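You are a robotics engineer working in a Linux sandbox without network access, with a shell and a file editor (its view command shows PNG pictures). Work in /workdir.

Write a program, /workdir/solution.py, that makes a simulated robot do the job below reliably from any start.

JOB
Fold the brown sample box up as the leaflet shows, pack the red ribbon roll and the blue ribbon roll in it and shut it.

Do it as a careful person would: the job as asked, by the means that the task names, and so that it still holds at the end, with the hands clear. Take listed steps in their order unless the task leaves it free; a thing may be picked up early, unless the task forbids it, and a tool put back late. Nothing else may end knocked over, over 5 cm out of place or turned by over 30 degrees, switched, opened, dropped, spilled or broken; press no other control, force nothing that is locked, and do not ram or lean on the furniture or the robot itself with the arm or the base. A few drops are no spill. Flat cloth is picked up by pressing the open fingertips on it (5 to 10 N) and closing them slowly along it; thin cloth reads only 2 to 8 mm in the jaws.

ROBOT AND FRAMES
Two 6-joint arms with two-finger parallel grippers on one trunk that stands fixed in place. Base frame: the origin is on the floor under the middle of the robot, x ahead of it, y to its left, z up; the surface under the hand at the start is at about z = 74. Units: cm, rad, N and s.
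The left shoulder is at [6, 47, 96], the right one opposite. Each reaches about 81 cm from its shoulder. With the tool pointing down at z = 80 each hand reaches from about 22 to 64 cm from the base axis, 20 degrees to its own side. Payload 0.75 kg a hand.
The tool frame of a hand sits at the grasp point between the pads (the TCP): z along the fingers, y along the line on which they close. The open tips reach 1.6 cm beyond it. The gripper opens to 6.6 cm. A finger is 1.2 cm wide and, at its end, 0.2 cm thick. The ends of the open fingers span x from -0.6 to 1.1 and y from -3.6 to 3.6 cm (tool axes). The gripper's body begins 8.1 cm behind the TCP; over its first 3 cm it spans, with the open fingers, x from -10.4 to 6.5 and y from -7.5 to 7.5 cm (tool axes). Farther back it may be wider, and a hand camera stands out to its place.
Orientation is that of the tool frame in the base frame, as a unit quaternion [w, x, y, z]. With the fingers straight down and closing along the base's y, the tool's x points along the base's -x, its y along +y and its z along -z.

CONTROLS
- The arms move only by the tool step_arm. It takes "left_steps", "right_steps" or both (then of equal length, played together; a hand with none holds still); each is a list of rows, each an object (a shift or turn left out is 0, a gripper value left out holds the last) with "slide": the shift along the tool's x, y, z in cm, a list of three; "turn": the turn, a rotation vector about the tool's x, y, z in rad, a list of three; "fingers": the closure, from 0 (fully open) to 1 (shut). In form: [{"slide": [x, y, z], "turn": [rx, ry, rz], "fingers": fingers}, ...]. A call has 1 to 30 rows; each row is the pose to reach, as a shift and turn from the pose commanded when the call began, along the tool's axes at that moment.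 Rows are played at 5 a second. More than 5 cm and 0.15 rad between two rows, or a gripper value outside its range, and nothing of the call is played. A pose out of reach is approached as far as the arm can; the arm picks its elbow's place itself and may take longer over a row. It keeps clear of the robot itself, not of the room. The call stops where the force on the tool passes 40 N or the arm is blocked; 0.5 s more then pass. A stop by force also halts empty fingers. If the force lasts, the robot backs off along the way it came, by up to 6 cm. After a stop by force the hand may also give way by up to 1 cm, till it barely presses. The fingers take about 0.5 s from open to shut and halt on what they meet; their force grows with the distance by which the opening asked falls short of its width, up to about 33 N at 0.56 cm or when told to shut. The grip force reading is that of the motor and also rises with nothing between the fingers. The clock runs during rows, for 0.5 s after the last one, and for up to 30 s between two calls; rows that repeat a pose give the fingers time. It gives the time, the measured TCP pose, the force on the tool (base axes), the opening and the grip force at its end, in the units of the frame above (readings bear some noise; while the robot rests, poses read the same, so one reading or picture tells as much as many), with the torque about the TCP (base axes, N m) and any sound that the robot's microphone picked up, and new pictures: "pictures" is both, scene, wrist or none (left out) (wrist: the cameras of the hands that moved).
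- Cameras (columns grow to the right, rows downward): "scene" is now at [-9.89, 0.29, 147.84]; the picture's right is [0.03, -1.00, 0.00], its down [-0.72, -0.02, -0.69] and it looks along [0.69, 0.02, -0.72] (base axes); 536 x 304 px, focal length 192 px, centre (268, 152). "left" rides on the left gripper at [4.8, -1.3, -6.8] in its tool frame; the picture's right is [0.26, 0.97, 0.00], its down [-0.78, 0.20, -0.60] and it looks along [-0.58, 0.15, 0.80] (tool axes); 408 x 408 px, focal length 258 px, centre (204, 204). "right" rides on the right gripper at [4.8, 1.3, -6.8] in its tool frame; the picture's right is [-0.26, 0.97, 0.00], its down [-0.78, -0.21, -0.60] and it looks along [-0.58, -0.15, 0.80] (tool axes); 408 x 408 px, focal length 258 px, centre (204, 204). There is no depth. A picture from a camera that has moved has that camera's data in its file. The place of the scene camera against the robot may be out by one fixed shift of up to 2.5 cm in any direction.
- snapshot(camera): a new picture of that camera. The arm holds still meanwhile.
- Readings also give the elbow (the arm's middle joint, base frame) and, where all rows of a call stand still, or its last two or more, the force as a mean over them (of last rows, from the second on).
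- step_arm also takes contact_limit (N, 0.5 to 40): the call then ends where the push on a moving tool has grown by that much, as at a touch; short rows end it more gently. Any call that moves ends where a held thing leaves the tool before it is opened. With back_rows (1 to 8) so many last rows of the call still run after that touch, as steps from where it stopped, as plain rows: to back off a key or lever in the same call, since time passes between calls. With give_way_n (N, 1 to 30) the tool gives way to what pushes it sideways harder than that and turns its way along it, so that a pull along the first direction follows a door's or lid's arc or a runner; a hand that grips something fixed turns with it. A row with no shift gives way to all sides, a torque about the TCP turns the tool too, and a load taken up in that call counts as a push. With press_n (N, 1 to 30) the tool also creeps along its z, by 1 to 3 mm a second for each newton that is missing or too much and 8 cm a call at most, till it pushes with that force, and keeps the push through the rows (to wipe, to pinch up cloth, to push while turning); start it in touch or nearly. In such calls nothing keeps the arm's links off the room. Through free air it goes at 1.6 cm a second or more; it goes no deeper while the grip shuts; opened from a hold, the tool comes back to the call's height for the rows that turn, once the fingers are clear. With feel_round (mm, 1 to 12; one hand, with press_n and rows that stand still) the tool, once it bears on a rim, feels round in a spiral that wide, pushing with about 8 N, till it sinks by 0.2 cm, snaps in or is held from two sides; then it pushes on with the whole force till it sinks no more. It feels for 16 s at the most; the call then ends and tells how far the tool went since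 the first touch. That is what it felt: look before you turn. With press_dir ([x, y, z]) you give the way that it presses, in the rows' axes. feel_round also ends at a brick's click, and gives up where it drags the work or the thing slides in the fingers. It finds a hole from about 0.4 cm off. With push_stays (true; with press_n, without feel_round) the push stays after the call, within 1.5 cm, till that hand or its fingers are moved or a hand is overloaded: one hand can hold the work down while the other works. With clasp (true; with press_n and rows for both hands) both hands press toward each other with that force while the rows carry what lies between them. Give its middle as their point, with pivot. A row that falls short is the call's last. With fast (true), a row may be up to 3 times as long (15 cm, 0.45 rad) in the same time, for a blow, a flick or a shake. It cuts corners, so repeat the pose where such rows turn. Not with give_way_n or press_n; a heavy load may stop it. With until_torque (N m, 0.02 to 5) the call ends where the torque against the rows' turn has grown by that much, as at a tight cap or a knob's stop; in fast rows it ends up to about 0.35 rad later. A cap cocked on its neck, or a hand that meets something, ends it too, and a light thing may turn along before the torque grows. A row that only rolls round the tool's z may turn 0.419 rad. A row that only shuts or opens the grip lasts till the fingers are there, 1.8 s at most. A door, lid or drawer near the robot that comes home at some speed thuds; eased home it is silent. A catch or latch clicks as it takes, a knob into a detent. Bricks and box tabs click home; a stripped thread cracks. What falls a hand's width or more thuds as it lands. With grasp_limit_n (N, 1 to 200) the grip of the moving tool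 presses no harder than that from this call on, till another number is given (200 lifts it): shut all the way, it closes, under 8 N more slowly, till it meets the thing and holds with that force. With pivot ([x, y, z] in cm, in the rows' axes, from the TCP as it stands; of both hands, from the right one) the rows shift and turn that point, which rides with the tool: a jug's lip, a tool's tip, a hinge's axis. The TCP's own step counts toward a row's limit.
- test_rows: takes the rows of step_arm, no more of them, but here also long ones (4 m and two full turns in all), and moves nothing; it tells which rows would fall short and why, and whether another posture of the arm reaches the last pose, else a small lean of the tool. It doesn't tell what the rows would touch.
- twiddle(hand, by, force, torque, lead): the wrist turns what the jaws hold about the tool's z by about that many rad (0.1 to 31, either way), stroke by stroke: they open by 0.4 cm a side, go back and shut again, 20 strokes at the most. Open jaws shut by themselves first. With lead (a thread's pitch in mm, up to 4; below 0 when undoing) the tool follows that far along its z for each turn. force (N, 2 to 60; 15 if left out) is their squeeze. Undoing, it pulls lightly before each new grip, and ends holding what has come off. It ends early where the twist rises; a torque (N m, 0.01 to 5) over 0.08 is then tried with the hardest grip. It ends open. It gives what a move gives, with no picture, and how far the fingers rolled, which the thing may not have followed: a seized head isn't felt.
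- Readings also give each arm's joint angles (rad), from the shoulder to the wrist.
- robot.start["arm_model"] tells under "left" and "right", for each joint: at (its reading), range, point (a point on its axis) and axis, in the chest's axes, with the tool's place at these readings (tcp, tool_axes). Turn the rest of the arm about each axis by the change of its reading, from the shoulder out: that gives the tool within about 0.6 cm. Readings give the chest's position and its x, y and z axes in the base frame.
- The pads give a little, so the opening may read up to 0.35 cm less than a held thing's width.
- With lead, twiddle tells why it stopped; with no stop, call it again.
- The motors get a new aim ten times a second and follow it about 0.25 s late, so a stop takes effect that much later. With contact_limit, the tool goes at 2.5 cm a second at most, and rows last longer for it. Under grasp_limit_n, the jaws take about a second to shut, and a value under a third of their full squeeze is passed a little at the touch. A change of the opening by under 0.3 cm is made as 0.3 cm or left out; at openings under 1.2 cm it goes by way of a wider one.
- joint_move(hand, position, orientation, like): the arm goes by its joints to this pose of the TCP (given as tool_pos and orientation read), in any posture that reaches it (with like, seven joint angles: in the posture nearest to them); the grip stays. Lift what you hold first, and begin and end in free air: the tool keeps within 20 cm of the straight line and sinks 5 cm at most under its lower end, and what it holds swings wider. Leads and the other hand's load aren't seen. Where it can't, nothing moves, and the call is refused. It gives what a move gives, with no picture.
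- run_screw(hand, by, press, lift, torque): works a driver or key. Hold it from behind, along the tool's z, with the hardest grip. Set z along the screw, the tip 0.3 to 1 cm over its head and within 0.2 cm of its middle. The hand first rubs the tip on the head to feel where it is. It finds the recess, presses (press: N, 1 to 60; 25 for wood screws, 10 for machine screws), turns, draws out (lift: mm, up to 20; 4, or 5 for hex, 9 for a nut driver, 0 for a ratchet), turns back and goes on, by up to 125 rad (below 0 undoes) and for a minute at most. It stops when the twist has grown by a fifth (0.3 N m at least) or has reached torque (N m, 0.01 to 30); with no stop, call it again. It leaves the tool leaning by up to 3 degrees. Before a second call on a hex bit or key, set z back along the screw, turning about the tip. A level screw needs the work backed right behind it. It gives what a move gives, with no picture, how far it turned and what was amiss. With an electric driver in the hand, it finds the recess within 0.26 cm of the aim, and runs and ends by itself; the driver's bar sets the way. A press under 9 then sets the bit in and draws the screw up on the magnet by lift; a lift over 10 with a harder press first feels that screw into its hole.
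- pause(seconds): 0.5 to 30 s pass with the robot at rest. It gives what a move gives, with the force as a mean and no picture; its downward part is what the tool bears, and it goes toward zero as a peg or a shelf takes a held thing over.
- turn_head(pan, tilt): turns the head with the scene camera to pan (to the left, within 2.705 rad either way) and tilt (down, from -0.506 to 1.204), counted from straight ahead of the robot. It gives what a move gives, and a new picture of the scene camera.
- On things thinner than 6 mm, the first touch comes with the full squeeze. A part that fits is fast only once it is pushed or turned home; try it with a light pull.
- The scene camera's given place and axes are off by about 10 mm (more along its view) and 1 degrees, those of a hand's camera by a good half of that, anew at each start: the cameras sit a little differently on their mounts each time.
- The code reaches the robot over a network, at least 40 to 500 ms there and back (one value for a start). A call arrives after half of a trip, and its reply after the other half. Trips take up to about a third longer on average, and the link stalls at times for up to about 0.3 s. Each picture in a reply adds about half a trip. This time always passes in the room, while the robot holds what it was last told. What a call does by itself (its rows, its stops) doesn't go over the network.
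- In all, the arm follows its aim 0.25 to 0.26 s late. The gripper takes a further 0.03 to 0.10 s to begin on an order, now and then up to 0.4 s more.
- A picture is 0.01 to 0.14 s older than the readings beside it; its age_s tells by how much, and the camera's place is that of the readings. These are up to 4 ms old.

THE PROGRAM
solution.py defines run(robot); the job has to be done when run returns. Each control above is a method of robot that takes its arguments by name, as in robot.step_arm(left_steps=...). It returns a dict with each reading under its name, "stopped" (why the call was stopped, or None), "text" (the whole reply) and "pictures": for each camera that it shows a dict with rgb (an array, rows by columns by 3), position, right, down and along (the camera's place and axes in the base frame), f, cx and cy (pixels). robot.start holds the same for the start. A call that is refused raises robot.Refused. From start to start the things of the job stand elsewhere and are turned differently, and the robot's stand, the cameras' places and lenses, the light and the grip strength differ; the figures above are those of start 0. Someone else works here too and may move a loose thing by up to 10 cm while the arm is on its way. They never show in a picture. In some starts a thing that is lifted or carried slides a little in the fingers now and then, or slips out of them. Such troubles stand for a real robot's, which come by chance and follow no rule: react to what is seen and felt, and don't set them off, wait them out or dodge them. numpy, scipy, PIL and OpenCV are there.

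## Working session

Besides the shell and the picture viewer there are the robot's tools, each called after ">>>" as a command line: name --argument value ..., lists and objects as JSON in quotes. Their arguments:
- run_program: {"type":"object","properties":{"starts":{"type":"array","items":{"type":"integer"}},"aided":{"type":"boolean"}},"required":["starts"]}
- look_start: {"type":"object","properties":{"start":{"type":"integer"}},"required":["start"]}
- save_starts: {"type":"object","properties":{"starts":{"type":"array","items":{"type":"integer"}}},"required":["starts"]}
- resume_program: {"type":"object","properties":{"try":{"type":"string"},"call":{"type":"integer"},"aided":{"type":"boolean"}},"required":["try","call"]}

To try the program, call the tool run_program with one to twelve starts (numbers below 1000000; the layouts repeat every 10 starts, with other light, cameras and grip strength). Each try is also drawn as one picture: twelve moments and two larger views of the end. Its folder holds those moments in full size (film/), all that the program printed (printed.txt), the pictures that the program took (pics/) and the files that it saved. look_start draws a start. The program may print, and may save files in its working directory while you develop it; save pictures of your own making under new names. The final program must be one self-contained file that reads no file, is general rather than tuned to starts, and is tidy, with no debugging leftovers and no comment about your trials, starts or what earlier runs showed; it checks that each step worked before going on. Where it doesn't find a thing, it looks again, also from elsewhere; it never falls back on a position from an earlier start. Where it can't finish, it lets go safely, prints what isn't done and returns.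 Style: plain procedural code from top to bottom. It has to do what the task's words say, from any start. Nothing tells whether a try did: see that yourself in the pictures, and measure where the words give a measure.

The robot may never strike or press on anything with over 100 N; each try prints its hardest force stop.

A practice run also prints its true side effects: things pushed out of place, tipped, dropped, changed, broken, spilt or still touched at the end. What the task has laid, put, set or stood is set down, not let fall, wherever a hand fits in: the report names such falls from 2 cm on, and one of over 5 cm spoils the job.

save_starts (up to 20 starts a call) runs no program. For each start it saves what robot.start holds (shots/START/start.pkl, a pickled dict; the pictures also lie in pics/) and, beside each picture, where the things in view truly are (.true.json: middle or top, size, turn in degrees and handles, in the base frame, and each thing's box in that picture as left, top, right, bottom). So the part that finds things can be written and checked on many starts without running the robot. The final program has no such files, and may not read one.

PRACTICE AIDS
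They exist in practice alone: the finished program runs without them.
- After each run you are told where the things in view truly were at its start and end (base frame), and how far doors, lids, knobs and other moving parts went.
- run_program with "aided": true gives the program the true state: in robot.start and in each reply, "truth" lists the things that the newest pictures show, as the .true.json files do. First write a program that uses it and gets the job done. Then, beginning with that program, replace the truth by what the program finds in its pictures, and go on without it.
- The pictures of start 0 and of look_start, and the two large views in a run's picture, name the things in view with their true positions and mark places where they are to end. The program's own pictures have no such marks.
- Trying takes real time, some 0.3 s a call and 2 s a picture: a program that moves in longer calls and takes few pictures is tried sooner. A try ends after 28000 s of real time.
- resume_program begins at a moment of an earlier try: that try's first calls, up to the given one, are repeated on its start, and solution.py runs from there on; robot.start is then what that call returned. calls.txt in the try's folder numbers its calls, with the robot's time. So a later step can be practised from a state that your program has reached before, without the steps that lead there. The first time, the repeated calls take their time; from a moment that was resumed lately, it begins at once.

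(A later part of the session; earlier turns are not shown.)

>>> run_program --starts '[40,41,42,43,44,45,46,47,48,49,56,50]' --aided true

```text
start 40: the program ran to its end; ended at 1926 s after 1282 calls; force stops 2, the hardest at 40 N; side effects: none; picture: runs/077_start40/film.png
truly, at the start (base frame, cm): brown sample box middle [32.7, -18.6, 74.1], turned 151.0 degrees; ribbon roll middle [52.2, 0.3, 74.9], turned -117.0 degrees; brown sample box inside top [32.6, -18.7, 74.3], turned 151.0 degrees; ribbon roll middle [56.9, -10.1, 74.9], turned -171.0 degrees; brown sample box left side middle [41.5, -23.5, 74.1], turned to -0.0 degrees (shut 90.0, open 0.0); brown sample box left back ear middle [36.4, -32.7, 74.1], turned to 0.0 degrees (shut 90.0, open 0.0); brown sample box back wall middle [27.5, -27.9, 74.1], turned to -0.0 degrees (shut 90.0, open 0.0); brown sample box left front ear middle [46.7, -14.1, 74.1], turned to -0.0 degrees (shut 90.0, open 0.0); brown sample box front wall middle [37.8, -9.3, 74.1], turned to -0.0 degrees (shut 90.0, open 0.0); brown sample box left lid wing middle [30.5, -41.4, 74.1], turned to 0.0 degrees (shut 90.0, open 0.0); brown sample box wall top middle [39.2, -6.8, 74.1], turned to -0.0 degrees (shut 90.0, open 0.0); brown sample box lid middle [22.7, -36.7, 74.1], turned to 0.0 degrees (shut 90.0, open 0.0); brown sample box right side middle [23.8, -13.7, 74.1], turned to -0.0 degrees (shut 90.0, open 0.0); brown sample box inner wall middle [40.5, -4.4, 74.1], turned to 0.0 degrees (shut 90.0, open 0.0); box leaflet middle [60.8, -47.5, 87.3], turned -147.0 degrees; brown sample box right front ear middle [29.0, -4.3, 74.1], turned to -0.0 degrees (shut 90.0, open 0.0)
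truly, at the end (base frame, cm): box leaflet middle [60.8, -47.5, 87.3], turned -147.0 degrees; brown sample box wall top middle [44.3, 5.7, 79.1], turned to 79.3 degrees (shut 90.0, open 0.0); brown sample box front wall middle [44.3, 6.0, 76.6], turned to 89.5 degrees (shut 90.0, open 0.0); brown sample box inner wall middle [44.3, 5.3, 76.8], turned to 99.7 degrees (shut 90.0, open 0.0); brown sample box back wall middle [44.2, -10.3, 76.6], turned to 90.3 degrees (shut 90.0, open 0.0); brown sample box right side middle [36.6, -2.1, 76.6], turned to 89.3 degrees (shut 90.0, open 0.0); brown sample box right lid wing middle [37.2, -2.3, 76.9], turned to 95.6 degrees (shut 90.0, open 0.0); brown sample box lid middle [44.2, -2.6, 78.8], turned to 91.4 degrees (shut 90.0, open 0.0)
truly, parts that move: brown sample box left side turns from 90 (shut) to 0 (open) degrees: -0 at the start, -0 to 140.5 on the way, 89.3 at the end; brown sample box left back ear turns from 90 (shut) to 0 (open) degrees: 0 at the start, -12.4 to 154.7 on the way, 89.8 at the end; brown sample box back wall turns from 90 (shut) to 0 (open) degrees: -0 at the start, -0.7 to 90.5 on the way, 90.3 at the end; brown sample box left front ear turns from 90 (shut) to 0 (open) degrees: -0 at the start, -12.5 to 160.4 on the way, 89.6 at the end; brown sample box front wall turns from 90 (shut) to 0 (open) degrees: -0 at the start, -2.1 to 94.5 on the way, 89.5 at the end; brown sample box left lid wing turns from 90 (shut) to 0 (open) degrees: 0 at the start, 0 to 161.6 on the way, 90.3 at the end; brown sample box wall top turns from 90 (shut) to 0 (open) degrees: -0 at the start, -6 to 92.6 on the way, 79.3 at the end; brown sample box lid turns from 90 (shut) to 0 (open) degrees: 0 at the start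, -0.4 to 91.4 on the way, 91.4 at the end
The box is folded, packed and shut.

start 41: the program ran to its end; ended at 2040 s after 1124 calls; force stops 3, the hardest at 40 N; side effects: none; picture: runs/077_start41/film.png
truly, at the start (base frame, cm): brown sample box middle [45.9, 4.0, 74.1], turned -178.0 degrees; ribbon roll middle [35.3, 30.0, 74.9], turned -91.0 degrees; brown sample box inside top [45.9, 3.8, 74.3], turned -178.0 degrees; ribbon roll middle [47.2, 32.2, 74.9], turned -73.0 degrees; brown sample box inner wall middle [45.3, 20.1, 74.1], turned to 0.0 degrees (shut 90.0, open 0.0); brown sample box wall top middle [45.4, 17.4, 74.1], turned to -0.0 degrees (shut 90.0, open 0.0); brown sample box right front ear middle [35.4, 14.3, 74.1], turned to -0.0 degrees (shut 90.0, open 0.0); brown sample box front wall middle [45.5, 14.6, 74.1], turned to -0.0 degrees (shut 90.0, open 0.0); brown sample box lid flap middle [47.2, -26.4, 74.1], turned to 0.0 degrees (shut 90.0, open 0.0); brown sample box left front ear middle [55.6, 15.1, 74.1], turned to -0.0 degrees (shut 90.0, open 0.0); brown sample box right side middle [35.8, 3.5, 74.1], turned to -0.0 degrees (shut 90.0, open 0.0)
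truly, at the end (base frame, cm): brown sample box middle [39.4, 0.4, 74.1], turned 180.0 degrees; brown sample box wall top middle [39.4, 8.2, 79.1], turned to 80.2 degrees (shut 90.0, open 0.0); brown sample box right front ear middle [34.7, 8.2, 76.6], turned to 89.6 degrees (shut 90.0, open 0.0); brown sample box front wall middle [39.4, 8.6, 76.6], turned to 89.5 degrees (shut 90.0, open 0.0); brown sample box inner wall middle [39.4, 7.9, 76.7], turned to 98.8 degrees (shut 90.0, open 0.0); brown sample box lid flap middle [39.4, 7.4, 76.9], turned to 86.6 degrees (shut 90.0, open 0.0); brown sample box lid middle [39.4, -0.3, 79.0], turned to 93.1 degrees (shut 90.0, open 0.0); brown sample box right back ear middle [34.4, -7.4, 76.6], turned to 89.7 degrees (shut 90.0, open 0.0); brown sample box right side middle [31.7, 0.4, 76.6], turned to 89.3 degrees (shut 90.0, open 0.0); brown sample box right lid wing middle [32.4, 0.0, 77.1], turned to 95.1 degrees (shut 90.0, open 0.0); brown sample box back wall middle [39.4, -7.9, 76.6], turned to 87.5 degrees (shut 90.0, open 0.0); brown sample box left side middle [47.1, 0.4, 76.6], turned to 89.3 degrees (shut 90.0, open 0.0)
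truly, parts that move: brown sample box inner wall turns from 90 (shut) to 0 (open) degrees: 0 at the start, -0.1 to 121 on the way, 98.8 at the end; brown sample box wall top turns from 90 (shut) to 0 (open) degrees: -0 at the start, -4.4 to 93.9 on the way, 80.2 at the end; brown sample box right front ear turns from 90 (shut) to 0 (open) degrees: -0 at the start, -19.2 to 165.7 on the way, 89.6 at the end; brown sample box front wall turns from 90 (shut) to 0 (open) degrees: -0 at the start, -2.3 to 92.3 on the way, 89.5 at the end; brown sample box lid flap turns from 90 (shut) to 0 (open) degrees: 0 at the start, 0 to 119.5 on the way, 86.6 at the end; brown sample box left front ear turns from 90 (shut) to 0 (open) degrees: -0 at the start, -10.2 to 162.8 on the way, 89.9 at the end; brown sample box right side turns from 90 (shut) to 0 (open) degrees: -0 at the start, -0 to 143.2 on the way, 89.3 at the end; brown sample box right lid wing turns from 90 (shut) to 0 (open) degrees: 0 at the start, 0 to 166.2 on the way, 95.1 at the end
The box is folded, packed and shut.

start 42: the program ran to its end; ended at 1753 s after 1103 calls; force stops 0; side effects: none; picture: runs/077_start42/film.png
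truly, at the start (base frame, cm): brown sample box middle [46.4, 2.5, 74.1], turned 176.0 degrees; ribbon roll middle [32.7, 29.4, 74.9], turned -111.0 degrees; brown sample box inside top [46.4, 2.3, 74.3], turned 176.0 degrees; ribbon roll middle [57.8, 28.4, 74.9], turned -101.0 degrees; brown sample box inner wall middle [47.6, 18.6, 74.1], turned to 0.0 degrees (shut 90.0, open 0.0); brown sample box right front ear middle [37.2, 14.0, 74.1], turned to -0.0 degrees (shut 90.0, open 0.0); brown sample box wall top middle [47.4, 15.9, 74.1], turned to -0.0 degrees (shut 90.0, open 0.0); brown sample box front wall middle [47.2, 13.1, 74.1], turned to -0.0 degrees (shut 90.0, open 0.0); brown sample box left front ear middle [57.3, 12.4, 74.1], turned to -0.0 degrees (shut 90.0, open 0.0); brown sample box right side middle [36.3, 3.3, 74.1], turned to -0.0 degrees (shut 90.0, open 0.0); loom cam middle [45.8, -99.5, 74.6], turned 25.0 degrees; brown sample box lid flap middle [44.1, -27.8, 74.1], turned to 0.0 degrees (shut 90.0, open 0.0)
truly, at the end (base frame, cm): brown sample box wall top middle [38.5, 8.3, 79.1], turned to 83.0 degrees (shut 90.0, open 0.0); brown sample box front wall middle [38.4, 8.6, 76.6], turned to 89.5 degrees (shut 90.0, open 0.0); brown sample box inner wall middle [38.6, 7.9, 76.7], turned to 96.1 degrees (shut 90.0, open 0.0); brown sample box lid flap middle [38.6, 7.4, 76.9], turned to 86.5 degrees (shut 90.0, open 0.0); brown sample box lid middle [39.9, -0.2, 79.0], turned to 93.2 degrees (shut 90.0, open 0.0); brown sample box right side middle [32.2, -0.7, 76.6], turned to 89.3 degrees (shut 90.0, open 0.0); brown sample box right lid wing middle [32.9, -1.0, 77.1], turned to 95.2 degrees (shut 90.0, open 0.0); brown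 sample box back wall middle [41.1, -7.6, 76.6], turned to 87.5 degrees (shut 90.0, open 0.0); brown sample box left side middle [47.3, 1.7, 76.6], turned to 89.3 degrees (shut 90.0, open 0.0)
truly, parts that move: brown sample box inner wall turns from 90 (shut) to 0 (open) degrees: 0 at the start, -0.1 to 122.4 on the way, 96.1 at the end; brown sample box right front ear turns from 90 (shut) to 0 (open) degrees: -0 at the start, -24.7 to 166.1 on the way, 89.6 at the end; brown sample box wall top turns from 90 (shut) to 0 (open) degrees: -0 at the start, -3.5 to 91.9 on the way, 83 at the end; brown sample box front wall turns from 90 (shut) to 0 (open) degrees: -0 at the start, -0.6 to 92 on the way, 89.5 at the end; brown sample box left front ear turns from 90 (shut) to 0 (open) degrees: -0 at the start, -16.7 to 160.5 on the way, 89.6 at the end; brown sample box right side turns from 90 (shut) to 0 (open) degrees: -0 at the start, -0 to 145.2 on the way, 89.3 at the end; brown sample box lid flap turns from 90 (shut) to 0 (open) degrees: 0 at the start, 0 to 137.4 on the way, 86.5 at the end; brown sample box right lid wing turns from 90 (shut) to 0 (open) degrees: 0 at the start, 0 to 169.3 on the way, 95.2 at the end
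The box is folded, packed and shut.

start 43: the program ran to its end; ended at 1837 s after 1051 calls; force stops 2, the hardest at 40 N; side effects: none; picture: runs/077_start43/film.png
truly, at the start (base frame, cm): brown sample box middle [41.5, 4.2, 74.1], turned 144.0 degrees; ribbon roll middle [35.3, 28.0, 74.9], turned -72.0 degrees; brown sample box inside top [41.4, 4.0, 74.3], turned 144.0 degrees; ribbon roll middle [50.6, 28.4, 74.9], turned -91.0 degrees; brown sample box back wall middle [35.2, -4.4, 74.1], turned to -0.0 degrees (shut 90.0, open 0.0); brown sample box right front ear middle [39.7, 18.8, 74.1], turned to -0.0 degrees (shut 90.0, open 0.0); brown sample box right back ear middle [27.1, 1.6, 74.1], turned to 0.0 degrees (shut 90.0, open 0.0); brown sample box lid middle [29.3, -12.6, 74.1], turned to 0.0 degrees (shut 90.0, open 0.0); brown sample box left back ear middle [43.4, -10.3, 74.1], turned to 0.0 degrees (shut 90.0, open 0.0); brown sample box right lid wing middle [21.7, -7.5, 74.1], turned to 0.0 degrees (shut 90.0, open 0.0); brown sample box left lid wing middle [36.4, -18.2, 74.1], turned to 0.0 degrees (shut 90.0, open 0.0); brown sample box right side middle [33.3, 10.1, 74.1], turned to -0.0 degrees (shut 90.0, open 0.0); brown sample box left side middle [49.7, -1.8, 74.1], turned to -0.0 degrees (shut 90.0, open 0.0); brown sample box inner wall middle [51.0, 17.2, 74.1], turned to 0.0 degrees (shut 90.0, open 0.0); brown sample box wall top middle [49.4, 15.0, 74.1], turned to -0.0 degrees (shut 90.0, open 0.0); brown sample box lid flap middle [23.6, -20.4, 74.1], turned to 0.0 degrees (shut 90.0, open 0.0)
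truly, at the end (base frame, cm): brown sample box wall top middle [37.9, 8.3, 79.1], turned to 83.0 degrees (shut 90.0, open 0.0); brown sample box front wall middle [37.9, 8.7, 76.6], turned to 89.5 degrees (shut 90.0, open 0.0); brown sample box inner wall middle [38.0, 8.0, 76.7], turned to 96.1 degrees (shut 90.0, open 0.0); brown sample box lid middle [39.4, -0.1, 78.8], turned to 93.9 degrees (shut 90.0, open 0.0); brown sample box right side middle [31.7, -0.7, 76.6], turned to 89.5 degrees (shut 90.0, open 0.0); brown sample box back wall middle [40.7, -7.5, 76.6], turned to 87.6 degrees (shut 90.0, open 0.0); brown sample box right lid wing middle [32.5, -1.0, 77.0], turned to 96.3 degrees (shut 90.0, open 0.0); brown sample box left side middle [46.8, 1.9, 76.6], turned to 89.5 degrees (shut 90.0, open 0.0)
truly, parts that move: brown sample box back wall turns from 90 (shut) to 0 (open) degrees: -0 at the start, -1.1 to 90.5 on the way, 87.6 at the end; brown sample box right front ear turns from 90 (shut) to 0 (open) degrees: -0 at the start, -28.2 to 161.9 on the way, 89.6 at the end; brown sample box right back ear turns from 90 (shut) to 0 (open) degrees: 0 at the start, -28.2 to 153.5 on the way, 89.6 at the end; brown sample box lid turns from 90 (shut) to 0 (open) degrees: 0 at the start, -0.5 to 93.9 on the way, 93.9 at the end; brown sample box left back ear turns from 90 (shut) to 0 (open) degrees: 0 at the start, -13.6 to 150.6 on the way, 89.6 at the end; brown sample box right lid wing turns from 90 (shut) to 0 (open) degrees: 0 at the start, 0 to 169.7 on the way, 96.3 at the end; brown sample box left lid wing turns from 90 (shut) to 0 (open) degrees: 0 at the start, 0 to 168.1 on the way, 95.6 at the end; brown sample box right side turns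 from 90 (shut) to 0 (open) degrees: -0 at the start, -0 to 147 on the way, 89.5 at the end
The box is folded, packed and shut.

start 44: the program ran to its end; ended at 1701 s after 1127 calls; force stops 1, the hardest at 40 N; side effects: none; picture: runs/077_start44/film.png
truly, at the start (base frame, cm): brown sample box middle [43.5, 1.9, 74.1], turned -166.0 degrees; ribbon roll middle [35.5, 33.8, 74.9], turned -105.0 degrees; brown sample box inside top [43.5, 1.7, 74.3], turned -166.0 degrees; ribbon roll middle [50.9, 31.0, 74.9], turned -119.0 degrees; brown sample box right side middle [33.7, -0.6, 74.1], turned to -0.0 degrees (shut 90.0, open 0.0); brown sample box right front ear middle [31.0, 9.8, 74.1], turned to -0.0 degrees (shut 90.0, open 0.0); brown sample box right back ear middle [36.3, -10.9, 74.1], turned to 0.0 degrees (shut 90.0, open 0.0); brown sample box front wall middle [40.8, 12.2, 74.1], turned to -0.0 degrees (shut 90.0, open 0.0); brown sample box inner wall middle [39.4, 17.5, 74.1], turned to 0.0 degrees (shut 90.0, open 0.0); brown sample box wall top middle [40.1, 14.9, 74.1], turned to -0.0 degrees (shut 90.0, open 0.0); brown sample box back wall middle [46.1, -8.4, 74.1], turned to -0.0 degrees (shut 90.0, open 0.0); brown sample box right lid wing middle [39.9, -20.8, 74.1], turned to 0.0 degrees (shut 90.0, open 0.0); brown sample box left side middle [53.3, 4.4, 74.1], turned to -0.0 degrees (shut 90.0, open 0.0); brown sample box left front ear middle [50.6, 14.8, 74.1], turned to -0.0 degrees (shut 90.0, open 0.0); brown sample box lid middle [48.6, -18.2, 74.1], turned to 0.0 degrees (shut 90.0, open 0.0); brown sample box left back ear middle [55.9, -5.8, 74.1], turned to 0.0 degrees (shut 90.0, open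 0.0)
truly, at the end (base frame, cm): brown sample box middle [39.6, 0.9, 74.1], turned -180.0 degrees; brown sample box wall top middle [39.6, 8.7, 79.1], turned to 76.9 degrees (shut 90.0, open 0.0); brown sample box front wall middle [39.6, 9.1, 76.6], turned to 89.6 degrees (shut 90.0, open 0.0); brown sample box inner wall middle [39.6, 8.4, 76.8], turned to 102.1 degrees (shut 90.0, open 0.0); brown sample box right back ear middle [34.7, -7.0, 76.6], turned to 89.7 degrees (shut 90.0, open 0.0); brown sample box back wall middle [39.6, -7.4, 76.6], turned to 87.5 degrees (shut 90.0, open 0.0); brown sample box right side middle [31.9, 0.9, 76.6], turned to 89.3 degrees (shut 90.0, open 0.0); brown sample box right lid wing middle [32.6, 0.5, 77.1], turned to 94.5 degrees (shut 90.0, open 0.0); brown sample box lid middle [39.6, 0.2, 78.9], turned to 93.3 degrees (shut 90.0, open 0.0); brown sample box left side middle [47.3, 0.9, 76.6], turned to 89.3 degrees (shut 90.0, open 0.0)
truly, parts that move: brown sample box right side turns from 90 (shut) to 0 (open) degrees: -0 at the start, -0 to 145.3 on the way, 89.3 at the end; brown sample box right front ear turns from 90 (shut) to 0 (open) degrees: -0 at the start, -24.9 to 166.4 on the way, 89.6 at the end; brown sample box right back ear turns from 90 (shut) to 0 (open) degrees: 0 at the start, -24.8 to 153.4 on the way, 89.7 at the end; brown sample box front wall turns from 90 (shut) to 0 (open) degrees: -0 at the start, -0.5 to 91.3 on the way, 89.6 at the end; brown sample box inner wall turns from 90 (shut) to 0 (open) degrees: 0 at the start, -0.1 to 123.9 on the way, 102.1 at the end; brown sample box wall top turns from 90 (shut) to 0 (open) degrees: -0 at the start, -3.3 to 93.8 on the way, 76.9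 at the end; brown sample box back wall turns from 90 (shut) to 0 (open) degrees: -0 at the start, -1.1 to 90.5 on the way, 87.5 at the end; brown sample box right lid wing turns from 90 (shut) to 0 (open) degrees: 0 at the start, 0 to 169.2 on the way, 94.5 at the end
The box is folded, packed and shut.

start 45: the program ran to its end; ended at 1844 s after 1201 calls; force stops 3, the hardest at 40 N; side effects: none; picture: runs/077_start45/film.png
truly, at the start (base frame, cm): brown sample box middle [46.3, -1.5, 74.1], turned -168.0 degrees; ribbon roll middle [42.6, 33.1, 74.9], turned -101.0 degrees; brown sample box inside top [46.4, -1.6, 74.3], turned -168.0 degrees; ribbon roll middle [51.7, 28.6, 74.9], turned -58.0 degrees; brown sample box right side middle [36.4, -3.6, 74.1], turned to -0.0 degrees (shut 90.0, open 0.0); brown sample box right back ear middle [38.7, -13.9, 74.1], turned to 0.0 degrees (shut 90.0, open 0.0); brown sample box right front ear middle [34.2, 6.9, 74.1], turned to -0.0 degrees (shut 90.0, open 0.0); brown sample box back wall middle [48.6, -11.9, 74.1], turned to -0.0 degrees (shut 90.0, open 0.0); brown sample box inner wall middle [42.9, 14.3, 74.1], turned to 0.0 degrees (shut 90.0, open 0.0); brown sample box front wall middle [44.1, 8.9, 74.1], turned to -0.0 degrees (shut 90.0, open 0.0); brown sample box wall top middle [43.5, 11.6, 74.1], turned to -0.0 degrees (shut 90.0, open 0.0); brown sample box right lid wing middle [41.9, -24.0, 74.1], turned to 0.0 degrees (shut 90.0, open 0.0); brown sample box left side middle [56.2, 0.7, 74.1], turned to -0.0 degrees (shut 90.0, open 0.0); brown sample box lid middle [50.7, -21.7, 74.1], turned to 0.0 degrees (shut 90.0, open 0.0); brown sample box left back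 ear middle [58.4, -9.7, 74.1], turned to 0.0 degrees (shut 90.0, open 0.0); brown sample box left front ear middle [53.9, 11.2, 74.1], turned to -0.0 degrees (shut 90.0, open 0.0)
truly, at the end (base frame, cm): brown sample box middle [39.5, 0.7, 74.1], turned -178.0 degrees; brown sample box wall top middle [39.3, 8.6, 79.1], turned to 80.2 degrees (shut 90.0, open 0.0); brown sample box right front ear middle [34.6, 8.4, 76.6], turned to 89.6 degrees (shut 90.0, open 0.0); brown sample box front wall middle [39.3, 8.9, 76.6], turned to 89.5 degrees (shut 90.0, open 0.0); brown sample box inner wall middle [39.3, 8.2, 76.7], turned to 98.8 degrees (shut 90.0, open 0.0); brown sample box back wall middle [39.8, -7.5, 76.6], turned to 87.6 degrees (shut 90.0, open 0.0); brown sample box right side middle [31.9, 0.5, 76.6], turned to 89.5 degrees (shut 90.0, open 0.0); brown sample box lid middle [39.5, 0.0, 78.8], turned to 93.9 degrees (shut 90.0, open 0.0); brown sample box left side middle [47.2, 1.0, 76.6], turned to 89.5 degrees (shut 90.0, open 0.0)
truly, parts that move: brown sample box right side turns from 90 (shut) to 0 (open) degrees: -0 at the start, -0 to 143.5 on the way, 89.5 at the end; brown sample box right back ear turns from 90 (shut) to 0 (open) degrees: 0 at the start, -20 to 153.5 on the way, 89.6 at the end; brown sample box right front ear turns from 90 (shut) to 0 (open) degrees: -0 at the start, -20 to 166.4 on the way, 89.6 at the end; brown sample box back wall turns from 90 (shut) to 0 (open) degrees: -0 at the start, -1.3 to 90.5 on the way, 87.6 at the end; brown sample box inner wall turns from 90 (shut) to 0 (open) degrees: 0 at the start, -0.1 to 121 on the way, 98.8 at the end; brown sample box front wall turns from 90 (shut) to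 0 (open) degrees: -0 at the start, -0.3 to 92.9 on the way, 89.5 at the end; brown sample box wall top turns from 90 (shut) to 0 (open) degrees: -0 at the start, -3 to 93.9 on the way, 80.2 at the end; brown sample box right lid wing turns from 90 (shut) to 0 (open) degrees: 0 at the start, 0 to 167.7 on the way, 94.4 at the end
The box is folded, packed and shut.

start 46: the program ran to its end; ended at 2106 s after 1329 calls; force stops 3, the hardest at 40 N; side effects: none; picture: runs/077_start46/film.png
truly, at the start (base frame, cm): brown sample box middle [41.6, -20.1, 74.1], turned 130.0 degrees; ribbon roll middle [46.8, 2.8, 74.9], turned -171.0 degrees; brown sample box inside top [41.5, -20.2, 74.3], turned 130.0 degrees; ribbon roll middle [61.0, -5.5, 74.9], turned -121.0 degrees; brown sample box back wall middle [33.5, -27.0, 74.1], turned to -0.0 degrees (shut 90.0, open 0.0); brown sample box right back ear middle [27.0, -19.2, 74.1], turned to 0.0 degrees (shut 90.0, open 0.0); brown sample box right side middle [35.0, -12.4, 74.1], turned to -0.0 degrees (shut 90.0, open 0.0); brown sample box right front ear middle [43.2, -5.4, 74.1], turned to -0.0 degrees (shut 90.0, open 0.0); brown sample box left back ear middle [40.1, -34.6, 74.1], turned to 0.0 degrees (shut 90.0, open 0.0); brown sample box lid middle [25.8, -33.5, 74.1], turned to 0.0 degrees (shut 90.0, open 0.0); brown sample box left side middle [48.1, -27.8, 74.1], turned to -0.0 degrees (shut 90.0, open 0.0); brown sample box right lid wing middle [19.7, -26.8, 74.1], turned to 0.0 degrees (shut 90.0, open 0.0); brown sample box front wall middle [49.7, -13.2, 74.1], turned to -0.0 degrees (shut 90.0, open 0.0); brown sample box left lid wing middle [31.5, -40.6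, 74.1], turned to 0.0 degrees (shut 90.0, open 0.0); brown sample box wall top middle [51.8, -11.4, 74.1], turned to -0.0 degrees (shut 90.0, open 0.0); brown sample box left front ear middle [56.3, -20.8, 74.1], turned to -0.0 degrees (shut 90.0, open 0.0)
truly, at the end (base frame, cm): brown sample box middle [40.6, -6.0, 74.1], turned -178.0 degrees; brown sample box back wall middle [40.8, -14.1, 76.6], turned to 90.2 degrees (shut 90.0, open 0.0); box leaflet middle [61.7, -45.5, 87.3], turned -145.0 degrees; brown sample box wall top middle [40.3, 1.9, 79.1], turned to 79.1 degrees (shut 90.0, open 0.0); brown sample box right front ear middle [35.6, 1.7, 76.6], turned to 89.6 degrees (shut 90.0, open 0.0); brown sample box front wall middle [40.3, 2.2, 76.6], turned to 89.5 degrees (shut 90.0, open 0.0); brown sample box inner wall middle [40.4, 1.5, 76.8], turned to 99.9 degrees (shut 90.0, open 0.0); brown sample box lid middle [40.6, -6.5, 78.9], turned to 91.1 degrees (shut 90.0, open 0.0); brown sample box right lid wing middle [33.6, -6.4, 77.0], turned to 95.0 degrees (shut 90.0, open 0.0); brown sample box right side middle [32.9, -6.2, 76.6], turned to 89.3 degrees (shut 90.0, open 0.0); brown sample box left side middle [48.3, -5.7, 76.6], turned to 89.3 degrees (shut 90.0, open 0.0)
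truly, parts that move: brown sample box back wall turns from 90 (shut) to 0 (open) degrees: -0 at the start, -1.3 to 90.5 on the way, 90.2 at the end; brown sample box right back ear turns from 90 (shut) to 0 (open) degrees: 0 at the start, -21.1 to 152.9 on the way, 89.7 at the end; brown sample box right side turns from 90 (shut) to 0 (open) degrees: -0 at the start, -0 to 143.9 on the way, 89.3 at the end; brown sample box right front ear turns from 90 (shut) to 0 (open) degrees: -0 at the start, -21.1 to 169.8 on the way, 89.6 at the end; brown sample box left back ear turns from 90 (shut) to 0 (open) degrees: 0 at the start, -16.7 to 151.7 on the way, 89.7 at the end; brown sample box lid turns from 90 (shut) to 0 (open) degrees: 0 at the start, -0.8 to 91.1 on the way, 91.1 at the end; brown sample box left side turns from 90 (shut) to 0 (open) degrees: -0 at the start, -0 to 142.3 on the way, 89.3 at the end; brown sample box right lid wing turns from 90 (shut) to 0 (open) degrees: 0 at the start, 0 to 167.8 on the way, 95 at the end
The box is folded, packed and shut.

start 47: the program ran to its end; ended at 581 s after 358 calls; force stops 3, the hardest at 40 N; side effects: none; picture: runs/077_start47/film.png
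truly, at the start (base frame, cm): brown sample box middle [44.5, -2.0, 74.1], turned -150.0 degrees; ribbon roll middle [39.6, 32.3, 74.9], turned -113.0 degrees; brown sample box inside top [44.6, -2.2, 74.3], turned -150.0 degrees; ribbon roll middle [56.7, 32.9, 74.9], turned -120.0 degrees; brown sample box right side middle [35.8, -7.1, 74.1], turned to -0.0 degrees (shut 90.0, open 0.0); brown sample box right front ear middle [30.4, 2.2, 74.1], turned to -0.0 degrees (shut 90.0, open 0.0); brown sample box front wall middle [39.2, 7.2, 74.1], turned to -0.0 degrees (shut 90.0, open 0.0); brown sample box wall top middle [37.8, 9.6, 74.1], turned to -0.0 degrees (shut 90.0, open 0.0); brown sample box right back ear middle [41.1, -16.2, 74.1], turned to 0.0 degrees (shut 90.0, open 0.0); brown sample box inner wall middle [36.4, 12.0, 74.1], turned to 0.0 degrees (shut 90.0, open 0.0); brown sample box back wall middle [49.9, -11.2, 74.1], turned to -0.0 degrees (shut 90.0, open 0.0); brown sample box left side middle [53.3, 3.1, 74.1], turned to -0.0 degrees (shut 90.0, open 0.0); brown sample box left front ear middle [47.9, 12.4, 74.1], turned to -0.0 degrees (shut 90.0, open 0.0); brown sample box left back ear middle [58.6, -6.1, 74.1], turned to 0.0 degrees (shut 90.0, open 0.0); brown sample box right lid wing middle [47.3, -24.8, 74.1], turned to 0.0 degrees (shut 90.0, open 0.0); brown sample box lid middle [55.0, -19.9, 74.1], turned to 0.0 degrees (shut 90.0, open 0.0)
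truly, at the end (base frame, cm): brown sample box middle [37.4, -5.3, 74.1], turned -145.0 degrees; ribbon roll middle [39.6, 32.3, 74.9], turned -113.0 degrees; brown sample box inside top [37.5, -5.4, 74.3], turned -145.0 degrees; ribbon roll middle [56.7, 32.9, 74.9], turned -120.0 degrees; brown sample box right lid wing middle [42.0, -27.7, 74.2], turned to 0.0 degrees (shut 90.0, open 0.0); brown sample box right back ear middle [35.2, -19.7, 74.2], turned to 0.4 degrees (shut 90.0, open 0.0); brown sample box left front ear middle [39.2, 9.1, 75.5], turned to 0.3 degrees (shut 90.0, open 0.0); brown sample box lid middle [49.3, -22.3, 74.1], turned to 0.0 degrees (shut 90.0, open 0.0); brown sample box inner wall middle [28.2, 8.0, 74.2], turned to -0.1 degrees (shut 90.0, open 0.0); brown sample box lid flap middle [54.8, -30.2, 74.2], turned to 0.0 degrees (shut 90.0, open 0.0); brown sample box wall top middle [29.8, 5.7, 74.2], turned to -0.1 degrees (shut 90.0, open 0.0); brown sample box back wall middle [43.5, -14.0, 74.1], turned to -0.0 degrees (shut 90.0, open 0.0); brown sample box right side middle [29.1, -11.0, 74.2], turned to 0.3 degrees (shut 90.0, open 0.0); brown sample box front wall middle [31.4, 3.5, 74.2], turned to 0.1 degrees (shut 90.0, open 0.0); brown sample box left lid wing middle [56.9, -17.3, 74.2], turned to 0.4 degrees (shut 90.0, open 0.0); brown sample box left side middle [45.4, 0.3, 75.5], turned to 34.3 degrees (shut 90.0, open 0.0)
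truly, parts that move: brown sample box right side turns from 90 (shut) to 0 (open) degrees: -0 at the start, -0 to 0.3 on the way, 0.3 at the end; brown sample box right front ear turns from 90 (shut) to 0 (open) degrees: -0 at the start, -0 to 0.4 on the way, 0.3 at the end; brown sample box front wall turns from 90 (shut) to 0 (open) degrees: -0 at the start, -0 to 0.6 on the way, 0.1 at the end; brown sample box wall top turns from 90 (shut) to 0 (open) degrees: -0 at the start, -0.2 to -0 on the way, -0.1 at the end; brown sample box right back ear turns from 90 (shut) to 0 (open) degrees: 0 at the start, 0 to 0.5 on the way, 0.4 at the end; brown sample box inner wall turns from 90 (shut) to 0 (open) degrees: 0 at the start, -0.1 to 0 on the way, -0.1 at the end; brown sample box back wall turns from 90 (shut) to 0 (open) degrees: -0 at the start, -0 to 0.2 on the way, -0 at the end; brown sample box left side turns from 90 (shut) to 0 (open) degrees: -0 at the start, -0 to 66.4 on the way, 34.3 at the end
Stopped: the left side is not folded - not done: fold sides, fold ears, fold front, fold lid edges, fold back wall, pack rolls, shut box

start 48: the program ran to its end; ended at 2170 s after 1099 calls; force stops 0; side effects: none; picture: runs/077_start48/film.png
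truly, at the start (base frame, cm): brown sample box middle [41.0, 6.5, 74.1], turned 152.0 degrees; ribbon roll middle [36.6, 31.9, 74.9], turned -87.0 degrees; brown sample box inside top [41.0, 6.4, 74.3], turned 152.0 degrees; ribbon roll middle [45.5, 30.8, 74.9], turned -114.0 degrees; brown sample box back wall middle [36.1, -2.9, 74.1], turned to -0.0 degrees (shut 90.0, open 0.0); brown sample box right back ear middle [27.2, 1.9, 74.1], turned to 0.0 degrees (shut 90.0, open 0.0); brown sample box lid middle [31.4, -11.8, 74.1], turned to 0.0 degrees (shut 90.0, open 0.0); brown sample box left back ear middle [45.0, -7.6, 74.1], turned to 0.0 degrees (shut 90.0, open 0.0); brown sample box right side middle [32.1, 11.2, 74.1], turned to -0.0 degrees (shut 90.0, open 0.0); brown sample box right lid wing middle [23.2, -7.9, 74.1], turned to 0.0 degrees (shut 90.0, open 0.0); brown sample box left lid wing middle [39.2, -16.3, 74.1], turned to 0.0 degrees (shut 90.0, open 0.0); brown sample box left side middle [50.0, 1.8, 74.1], turned to -0.0 degrees (shut 90.0, open 0.0); brown sample box lid flap middle [26.8, -20.3, 74.1], turned to 0.0 degrees (shut 90.0, open 0.0); brown sample box front wall middle [46.0, 15.9, 74.1], turned to -0.0 degrees (shut 90.0, open 0.0); brown sample box right front ear middle [37.1, 20.7, 74.1], turned to -0.0 degrees (shut 90.0, open 0.0); brown sample box wall top middle [47.3, 18.4, 74.1], turned to -0.0 degrees (shut 90.0, open 0.0)
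truly, at the end (base frame, cm): brown sample box wall top middle [38.8, 8.1, 79.1], turned to 84.2 degrees (shut 90.0, open 0.0); brown sample box front wall middle [38.8, 8.5, 76.6], turned to 89.4 degrees (shut 90.0, open 0.0); brown sample box inner wall middle [38.9, 7.8, 76.7], turned to 95.0 degrees (shut 90.0, open 0.0); brown sample box lid flap middle [38.9, 7.3, 76.9], turned to 86.8 degrees (shut 90.0, open 0.0); brown sample box lid middle [40.1, -0.3, 79.0], turned to 92.9 degrees (shut 90.0, open 0.0); brown sample box back wall middle [41.2, -7.8, 76.6], turned to 87.5 degrees (shut 90.0, open 0.0); brown sample box right lid wing middle [33.1, -1.1, 77.1], turned to 96.7 degrees (shut 90.0, open 0.0); brown sample box right side middle [32.4, -0.8, 76.6], turned to 89.3 degrees (shut 90.0, open 0.0); brown sample box left side middle [47.6, 1.5, 76.6], turned to 89.3 degrees (shut 90.0, open 0.0)
truly, parts that move: brown sample box back wall turns from 90 (shut) to 0 (open) degrees: -0 at the start, -1.3 to 90.5 on the way, 87.5 at the end; brown sample box right back ear turns from 90 (shut) to 0 (open) degrees: 0 at the start, -27.6 to 151.2 on the way, 89.6 at the end; brown sample box lid turns from 90 (shut) to 0 (open) degrees: 0 at the start, -0.5 to 92.9 on the way, 92.9 at the end; brown sample box left back ear turns from 90 (shut) to 0 (open) degrees: 0 at the start, -17 to 152.6 on the way, 89.6 at the end; brown sample box right side turns from 90 (shut) to 0 (open) degrees: -0 at the start, -0 to 146.6 on the way, 89.3 at the end; brown sample box right lid wing turns from 90 (shut) to 0 (open) degrees: 0 at the start, 0 to 167.6 on the way, 96.7 at the end; brown sample box left lid wing turns from 90 (shut) to 0 (open) degrees: 0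 at the start, 0 to 165.3 on the way, 94.9 at the end; brown sample box left side turns from 90 (shut) to 0 (open) degrees: -0 at the start, -0 to 142.3 on the way, 89.3 at the end
The box is folded, packed and shut.

start 49: the program ran to its end; ended at 2052 s after 1134 calls; force stops 2, the hardest at 40 N; side effects: none; picture: runs/077_start49/film.png
truly, at the start (base frame, cm): brown sample box middle [39.8, 1.7, 74.1], turned 152.0 degrees; ribbon roll middle [46.2, 28.6, 74.9], turned -93.0 degrees; brown sample box inside top [39.7, 1.5, 74.3], turned 152.0 degrees; ribbon roll middle [58.6, 27.9, 74.9], turned -54.0 degrees; brown sample box back wall middle [34.7, -7.7, 74.1], turned to -0.0 degrees (shut 90.0, open 0.0); brown sample box right back ear middle [25.9, -2.8, 74.1], turned to 0.0 degrees (shut 90.0, open 0.0); brown sample box left back ear middle [43.6, -12.5, 74.1], turned to 0.0 degrees (shut 90.0, open 0.0); brown sample box right side middle [30.9, 6.5, 74.1], turned to -0.0 degrees (shut 90.0, open 0.0); brown sample box lid middle [29.9, -16.6, 74.1], turned to 0.0 degrees (shut 90.0, open 0.0); brown sample box left side middle [48.7, -3.2, 74.1], turned to -0.0 degrees (shut 90.0, open 0.0); brown sample box right lid wing middle [21.8, -12.5, 74.1], turned to 0.0 degrees (shut 90.0, open 0.0); brown sample box left lid wing middle [37.8, -21.2, 74.1], turned to 0.0 degrees (shut 90.0, open 0.0); brown sample box front wall middle [44.9, 11.0, 74.1], turned to -0.0 degrees (shut 90.0, open 0.0); brown sample box right front ear middle [36.0, 15.9, 74.1], turned to -0.0 degrees (shut 90.0, open 0.0); brown sample box wall top middle [46.2, 13.4, 74.1], turned to -0.0 degrees (shut 90.0, open 0.0); brown sample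 box lid flap middle [25.3, -25.0, 74.1], turned to 0.0 degrees (shut 90.0, open 0.0)
truly, at the end (base frame, cm): brown sample box wall top middle [38.5, 8.0, 79.1], turned to 84.1 degrees (shut 90.0, open 0.0); brown sample box front wall middle [38.4, 8.3, 76.6], turned to 89.4 degrees (shut 90.0, open 0.0); brown sample box inner wall middle [38.5, 7.6, 76.7], turned to 95.0 degrees (shut 90.0, open 0.0); brown sample box lid middle [39.7, -0.5, 78.9], turned to 93.4 degrees (shut 90.0, open 0.0); brown sample box back wall middle [40.9, -7.9, 76.6], turned to 87.5 degrees (shut 90.0, open 0.0); brown sample box right side middle [32.0, -0.9, 76.6], turned to 89.4 degrees (shut 90.0, open 0.0); brown sample box right lid wing middle [32.7, -1.2, 77.0], turned to 93.0 degrees (shut 90.0, open 0.0); brown sample box left side middle [47.2, 1.4, 76.6], turned to 89.4 degrees (shut 90.0, open 0.0)
truly, parts that move: brown sample box back wall turns from 90 (shut) to 0 (open) degrees: -0 at the start, -1.2 to 90.5 on the way, 87.5 at the end; brown sample box right back ear turns from 90 (shut) to 0 (open) degrees: 0 at the start, -17.7 to 154.3 on the way, 89.6 at the end; brown sample box left back ear turns from 90 (shut) to 0 (open) degrees: 0 at the start, -21.9 to 153.4 on the way, 89.6 at the end; brown sample box right side turns from 90 (shut) to 0 (open) degrees: -0 at the start, -0 to 142.6 on the way, 89.4 at the end; brown sample box lid turns from 90 (shut) to 0 (open) degrees: 0 at the start, -0.5 to 93.4 on the way, 93.4 at the end; brown sample box left side turns from 90 (shut) to 0 (open) degrees: -0 at the start, -0 to 144.3 on the way, 89.4 at the end; brown sample box right lid wing turns from 90 (shut) to 0 (open) degrees: 0 at the start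, 0 to 161.3 on the way, 93 at the end; brown sample box left lid wing turns from 90 (shut) to 0 (open) degrees: 0 at the start, 0 to 167.5 on the way, 95.9 at the end
The box is folded, packed and shut.

start 56: the program ran to its end; ended at 67 s after 51 calls; force stops 0; side effects: none; picture: runs/077_start56/film.png
truly, at the start (base frame, cm): brown sample box middle [41.6, -20.1, 74.1], turned 130.0 degrees; ribbon roll middle [46.8, 2.8, 74.9], turned -171.0 degrees; brown sample box inside top [41.5, -20.2, 74.3], turned 130.0 degrees; ribbon roll middle [61.0, -5.5, 74.9], turned -121.0 degrees; brown sample box left back ear middle [40.1, -34.6, 74.1], turned to 0.0 degrees (shut 90.0, open 0.0); brown sample box back wall middle [33.5, -27.0, 74.1], turned to -0.0 degrees (shut 90.0, open 0.0); brown sample box left side middle [48.1, -27.8, 74.1], turned to -0.0 degrees (shut 90.0, open 0.0); brown sample box left lid wing middle [31.5, -40.6, 74.1], turned to 0.0 degrees (shut 90.0, open 0.0); brown sample box lid middle [25.8, -33.5, 74.1], turned to 0.0 degrees (shut 90.0, open 0.0); brown sample box right front ear middle [43.2, -5.4, 74.1], turned to -0.0 degrees (shut 90.0, open 0.0); brown sample box right back ear middle [27.0, -19.2, 74.1], turned to 0.0 degrees (shut 90.0, open 0.0); brown sample box right side middle [35.0, -12.4, 74.1], turned to -0.0 degrees (shut 90.0, open 0.0); brown sample box left front ear middle [56.3, -20.8, 74.1], turned to -0.0 degrees (shut 90.0, open 0.0); box leaflet middle [61.7, -45.5, 87.3], turned -145.0 degrees; brown sample box front wall middle [49.7, -13.2, 74.1], turned to -0.0 degrees (shut 90.0, open 0.0); brown sample box right lid wing middle [19.7, -26.8, 74.1], turned to 0.0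 degrees (shut 90.0, open 0.0)
truly, at the end (base frame, cm): brown sample box middle [41.6, -20.1, 74.1], turned 130.0 degrees; ribbon roll middle [46.8, 2.8, 74.9], turned -171.0 degrees; brown sample box inside top [41.5, -20.2, 74.3], turned 130.0 degrees; ribbon roll middle [61.0, -5.5, 74.9], turned -121.0 degrees; brown sample box left lid wing middle [31.5, -40.6, 74.1], turned to 0.0 degrees (shut 90.0, open 0.0); box leaflet middle [64.6, -42.9, 87.3], turned -145.0 degrees; brown sample box left back ear middle [40.1, -34.6, 74.1], turned to 0.0 degrees (shut 90.0, open 0.0); brown sample box lid middle [25.8, -33.5, 74.1], turned to 0.0 degrees (shut 90.0, open 0.0); brown sample box lid flap middle [18.5, -39.8, 74.1], turned to 0.0 degrees (shut 90.0, open 0.0); brown sample box left side middle [48.1, -27.8, 74.1], turned to -0.0 degrees (shut 90.0, open 0.0); brown sample box back wall middle [33.5, -27.0, 74.1], turned to -0.0 degrees (shut 90.0, open 0.0); brown sample box right lid wing middle [19.7, -26.8, 74.1], turned to 0.0 degrees (shut 90.0, open 0.0); brown sample box left front ear middle [56.3, -20.8, 74.1], turned to -0.0 degrees (shut 90.0, open 0.0); brown sample box right back ear middle [27.0, -19.2, 74.1], turned to 0.0 degrees (shut 90.0, open 0.0)
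truly, parts that move: brown sample box left back ear turns from 90 (shut) to 0 (open) degrees: 0 at the start, 0 to 0 on the way, 0 at the end; brown sample box back wall turns from 90 (shut) to 0 (open) degrees: -0 at the start, -0 to -0 on the way, -0 at the end; brown sample box left side turns from 90 (shut) to 0 (open) degrees: -0 at the start, -0 to -0 on the way, -0 at the end; brown sample box left lid wing turns from 90 (shut) to 0 (open) degrees: 0 at the start, 0 to 0 on the way, 0 at the end; brown sample box lid turns from 90 (shut) to 0 (open) degrees: 0 at the start, 0 to 0 on the way, 0 at the end; brown sample box right front ear turns from 90 (shut) to 0 (open) degrees: -0 at the start, -0 to -0 on the way, -0 at the end; brown sample box right back ear turns from 90 (shut) to 0 (open) degrees: 0 at the start, 0 to 0 on the way, 0 at the end; brown sample box right side turns from 90 (shut) to 0 (open) degrees: -0 at the start, -0 to -0 on the way, -0 at the end
Stopped: a hand met something - not done: survey, fold sides, fold ears, fold front, fold lid edges, fold back wall, pack rolls, shut box

start 50: the program ran to its end; ended at 964 s after 674 calls; force stops 2, the hardest at 40 N; side effects: none; picture: runs/077_start50/film.png
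truly, at the start (base frame, cm): brown sample box middle [32.7, -18.6, 74.1], turned 151.0 degrees; ribbon roll middle [52.2, 0.3, 74.9], turned -117.0 degrees; brown sample box inside top [32.6, -18.7, 74.3], turned 151.0 degrees; ribbon roll middle [56.9, -10.1, 74.9], turned -171.0 degrees; box leaflet middle [60.8, -47.5, 87.3], turned -147.0 degrees; brown sample box left back ear middle [36.4, -32.7, 74.1], turned to 0.0 degrees (shut 90.0, open 0.0); brown sample box left side middle [41.5, -23.5, 74.1], turned to -0.0 degrees (shut 90.0, open 0.0); brown sample box right front ear middle [29.0, -4.3, 74.1], turned to -0.0 degrees (shut 90.0, open 0.0); brown sample box inner wall middle [40.5, -4.4, 74.1], turned to 0.0 degrees (shut 90.0, open 0.0); brown sample box left lid wing middle [30.5, -41.4, 74.1], turned to 0.0 degrees (shut 90.0, open 0.0); brown sample box wall top middle [39.2, -6.8, 74.1], turned to -0.0 degrees (shut 90.0, open 0.0); brown sample box front wall middle [37.8, -9.3, 74.1], turned to -0.0 degrees (shut 90.0, open 0.0); brown sample box back wall middle [27.5, -27.9, 74.1], turned to -0.0 degrees (shut 90.0, open 0.0); brown sample box left front ear middle [46.7, -14.1, 74.1], turned to -0.0 degrees (shut 90.0, open 0.0); brown sample box lid middle [22.7, -36.7, 74.1], turned to 0.0 degrees (shut 90.0, open 0.0); brown sample box right side middle [23.8, -13.7, 74.1], turned to -0.0 degrees (shut 90.0, open 0.0)
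truly, at the end (base frame, cm): brown sample box middle [35.3, -13.0, 74.2], turned 180.0 degrees; ribbon roll middle [54.0, 16.4, 74.9], turned -71.0 degrees; brown sample box inside top [35.2, -13.2, 74.3], turned 180.0 degrees; ribbon roll middle [60.5, -23.2, 74.9], turned 142.0 degrees; brown sample box lid middle [35.1, -33.7, 74.1], turned to 0.0 degrees (shut 90.0, open 0.0); brown sample box lid flap middle [35.0, -43.4, 74.1], turned to 0.0 degrees (shut 90.0, open 0.0); brown sample box right lid wing middle [26.0, -34.0, 74.2], turned to 0.1 degrees (shut 90.0, open 0.0); brown sample box right back ear middle [26.7, -23.5, 76.5], turned to -10.7 degrees (shut 90.0, open 0.0); brown sample box left lid wing middle [44.2, -34.1, 74.2], turned to 0.2 degrees (shut 90.0, open 0.0); brown sample box left back ear middle [43.4, -23.6, 76.5], turned to -2.7 degrees (shut 90.0, open 0.0); brown sample box back wall middle [35.2, -23.6, 74.2], turned to -0.0 degrees (shut 90.0, open 0.0); box leaflet middle [60.8, -47.5, 87.3], turned -147.0 degrees; brown sample box right side middle [27.3, -12.9, 76.6], turned to 81.9 degrees (shut 90.0, open 0.0); brown sample box left side middle [43.3, -13.1, 76.6], turned to 79.5 degrees (shut 90.0, open 0.0); brown sample box inner wall middle [35.4, 3.2, 74.2], turned to -0.5 degrees (shut 90.0, open 0.0); brown sample box wall top middle [35.4, 0.4, 74.2], turned to 1.2 degrees (shut 90.0, open 0.0)
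truly, parts that move: brown sample box left back ear turns from 90 (shut) to 0 (open) degrees: 0 at the start, -17.6 to 0.1 on the way, -2.7 at the end; brown sample box left side turns from 90 (shut) to 0 (open) degrees: -0 at the start, -0 to 142.7 on the way, 79.5 at the end; brown sample box right front ear turns from 90 (shut) to 0 (open) degrees: -0 at the start, -27.9 to 0.6 on the way, -10.7 at the end; brown sample box inner wall turns from 90 (shut) to 0 (open) degrees: 0 at the start, -0.5 to 0 on the way, -0.5 at the end; brown sample box left lid wing turns from 90 (shut) to 0 (open) degrees: 0 at the start, 0 to 0.2 on the way, 0.2 at the end; brown sample box wall top turns from 90 (shut) to 0 (open) degrees: -0 at the start, -0.2 to 1.3 on the way, 1.2 at the end; brown sample box front wall turns from 90 (shut) to 0 (open) degrees: -0 at the start, -0.2 to 0.9 on the way, -0 at the end; brown sample box back wall turns from 90 (shut) to 0 (open) degrees: -0 at the start, -0 to 0.4 on the way, -0 at the end
Stopped: the inner wall is not folded - not done: fold sides, fold ears, fold front, fold lid edges, fold back wall, pack rolls, shut box
```

```bash
cd /workdir; mkdir -p old/r77; cp lib.py motion.py box.py see.py look.py steps.py front.py lid.py pack.py main.py hook.py old/r77/; cat runs/077_start47/dev.txt | cut -c1-170; echo; cat runs/077_start56/dev.txt; tail -8 runs/077_start56/calls.txt | cut -c1-250; echo; sed -n '/inner wall/,$p' runs/077_start50/dev.txt | cut -c1-170
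```

```text
57 calibrated miss 0.31 [ 0.2  0.1 -0.3  0.5 -0.7  2.3] [ 0.1  0.1  0.  -1.9  0.1  0.6]
61 stroke left side
93 look t136 (43.8 -1.8 210) e(-0.0 -0.3 -0) cpu0
93 stroke left side
125 look t188 (43.7 -1.0 209) e(-0.0 -0.3 0) cpu0
125 stroke left side
156 look t240 (41.5 -1.8 209) e(0.0 -0.2 -0) cpu0
156 stroke left side
188 look t295 (40.4 -2.0 210) e(-0.0 -0.2 -0) cpu0
188 stroke left side
221 look t351 (40.5 -1.5 212) e(0.0 -0.2 -0) LS=2/7 cpu0
221 stroke left side
241 STOP ['stroke'] step_arm stopped in row 9 (left hand): the force on the tool passed its limit at 40 N (the readings are from after the 
241 UPSET in stroke ['stroke:1354', 'nudge:279', 'play:260']
241 withdraw
248 look t396 (39.0 -3.9 216) e(-0.0 -0.2 -0) LS=8/9 cpu1
248 stroke left side
261 STOP ['stroke'] step_arm stopped in row 6 (left hand): the force on the tool passed its limit at 40 N (the readings are from after the 
261 UPSET in stroke ['stroke:1354', 'nudge:279', 'play:260']
261 withdraw
269 look t430 (38.5 -6.0 219) e(-0.0 -0.2 -0) cpu1
269 stroke left side
294 look t475 (38.3 -6.2 218) e(-0.0 -0.2 -1) cpu0
294 stroke left side
307 STOP ['stroke'] step_arm stopped in row 4 (left hand): the force on the tool passed its limit at 40 N (the readings are from after the 
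307 UPSET in stroke ['stroke:1354', 'nudge:279', 'play:260']
307 withdraw
315 look t508 (37.0 -8.8 219) e(-0.1 -0.3 -0) cpu1
315 stroke left side
315 drag [0. 3. 0.]
331 look t532 (37.5 -5.9 218) e(-0.0 -0.3 0) cpu1
358 look t580 (37.4 -5.5 215) e(-0.0 -0.2 -0) cpu0
358 withdraw
358 end real 265

49 STOP [] joint_move stopped (right hand): the arm was blocked (hand on something outside); the commanded pose is now the measured 
49 withdraw
51 end real 28
44 56.9 s pause
45 57.0 s snapshot
46 59.9 s joint_move
47 61.1 s pause
48 61.3 s snapshot
49 63.4 s joint_move
50 64.7 s step_arm
51 67.3 s step_arm

367 stroke inner wall
367 carry [ 34.   -14.     3.14]
381 look t549 (34.0 -13.9 180) e(-0.1 -0.2 -1) cpu1
381   score 0.5 margin 0.5 right
416 look t597 (34.2 -13.7 180) e(-0.1 -0.2 -1) cpu1
416 stroke inner wall
416   score 0.5 margin 0.5 right
451 look t646 (34.5 -13.5 180) e(-0.1 -0.2 -0) cpu1
451 stroke inner wall
451   score 0.6 margin 0.6 right
486 look t696 (34.8 -13.4 180) e(-0.1 -0.2 -0) cpu1
486 stroke inner wall
486   score 0.4 margin 0.4 right
521 look t746 (35.2 -13.1 179) e(-0.1 -0.1 -1) cpu1
521 stroke inner wall
521 carry [ 34.   -14.     3.14]
534 look t765 (34.0 -13.9 180) e(-0.1 -0.2 -1) cpu1
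534   score 0.5 margin 0.5 right
569 look t813 (34.3 -13.8 180) e(-0.1 -0.2 0) cpu2
569 stroke inner wall
569   score 0.5 margin 0.5 right
604 look t864 (34.6 -13.6 180) e(-0.1 -0.2 -0) cpu1
604 stroke inner wall
604   score 0.6 margin 0.6 right
639 look t912 (34.9 -13.4 179) e(-0.1 -0.2 -1) cpu2
639 stroke inner wall
639   score 0.3 margin 0.3 right
674 look t964 (35.2 -13.2 179) e(-0.1 -0.2 -1) cpu2
674 withdraw
674 end real 481
```

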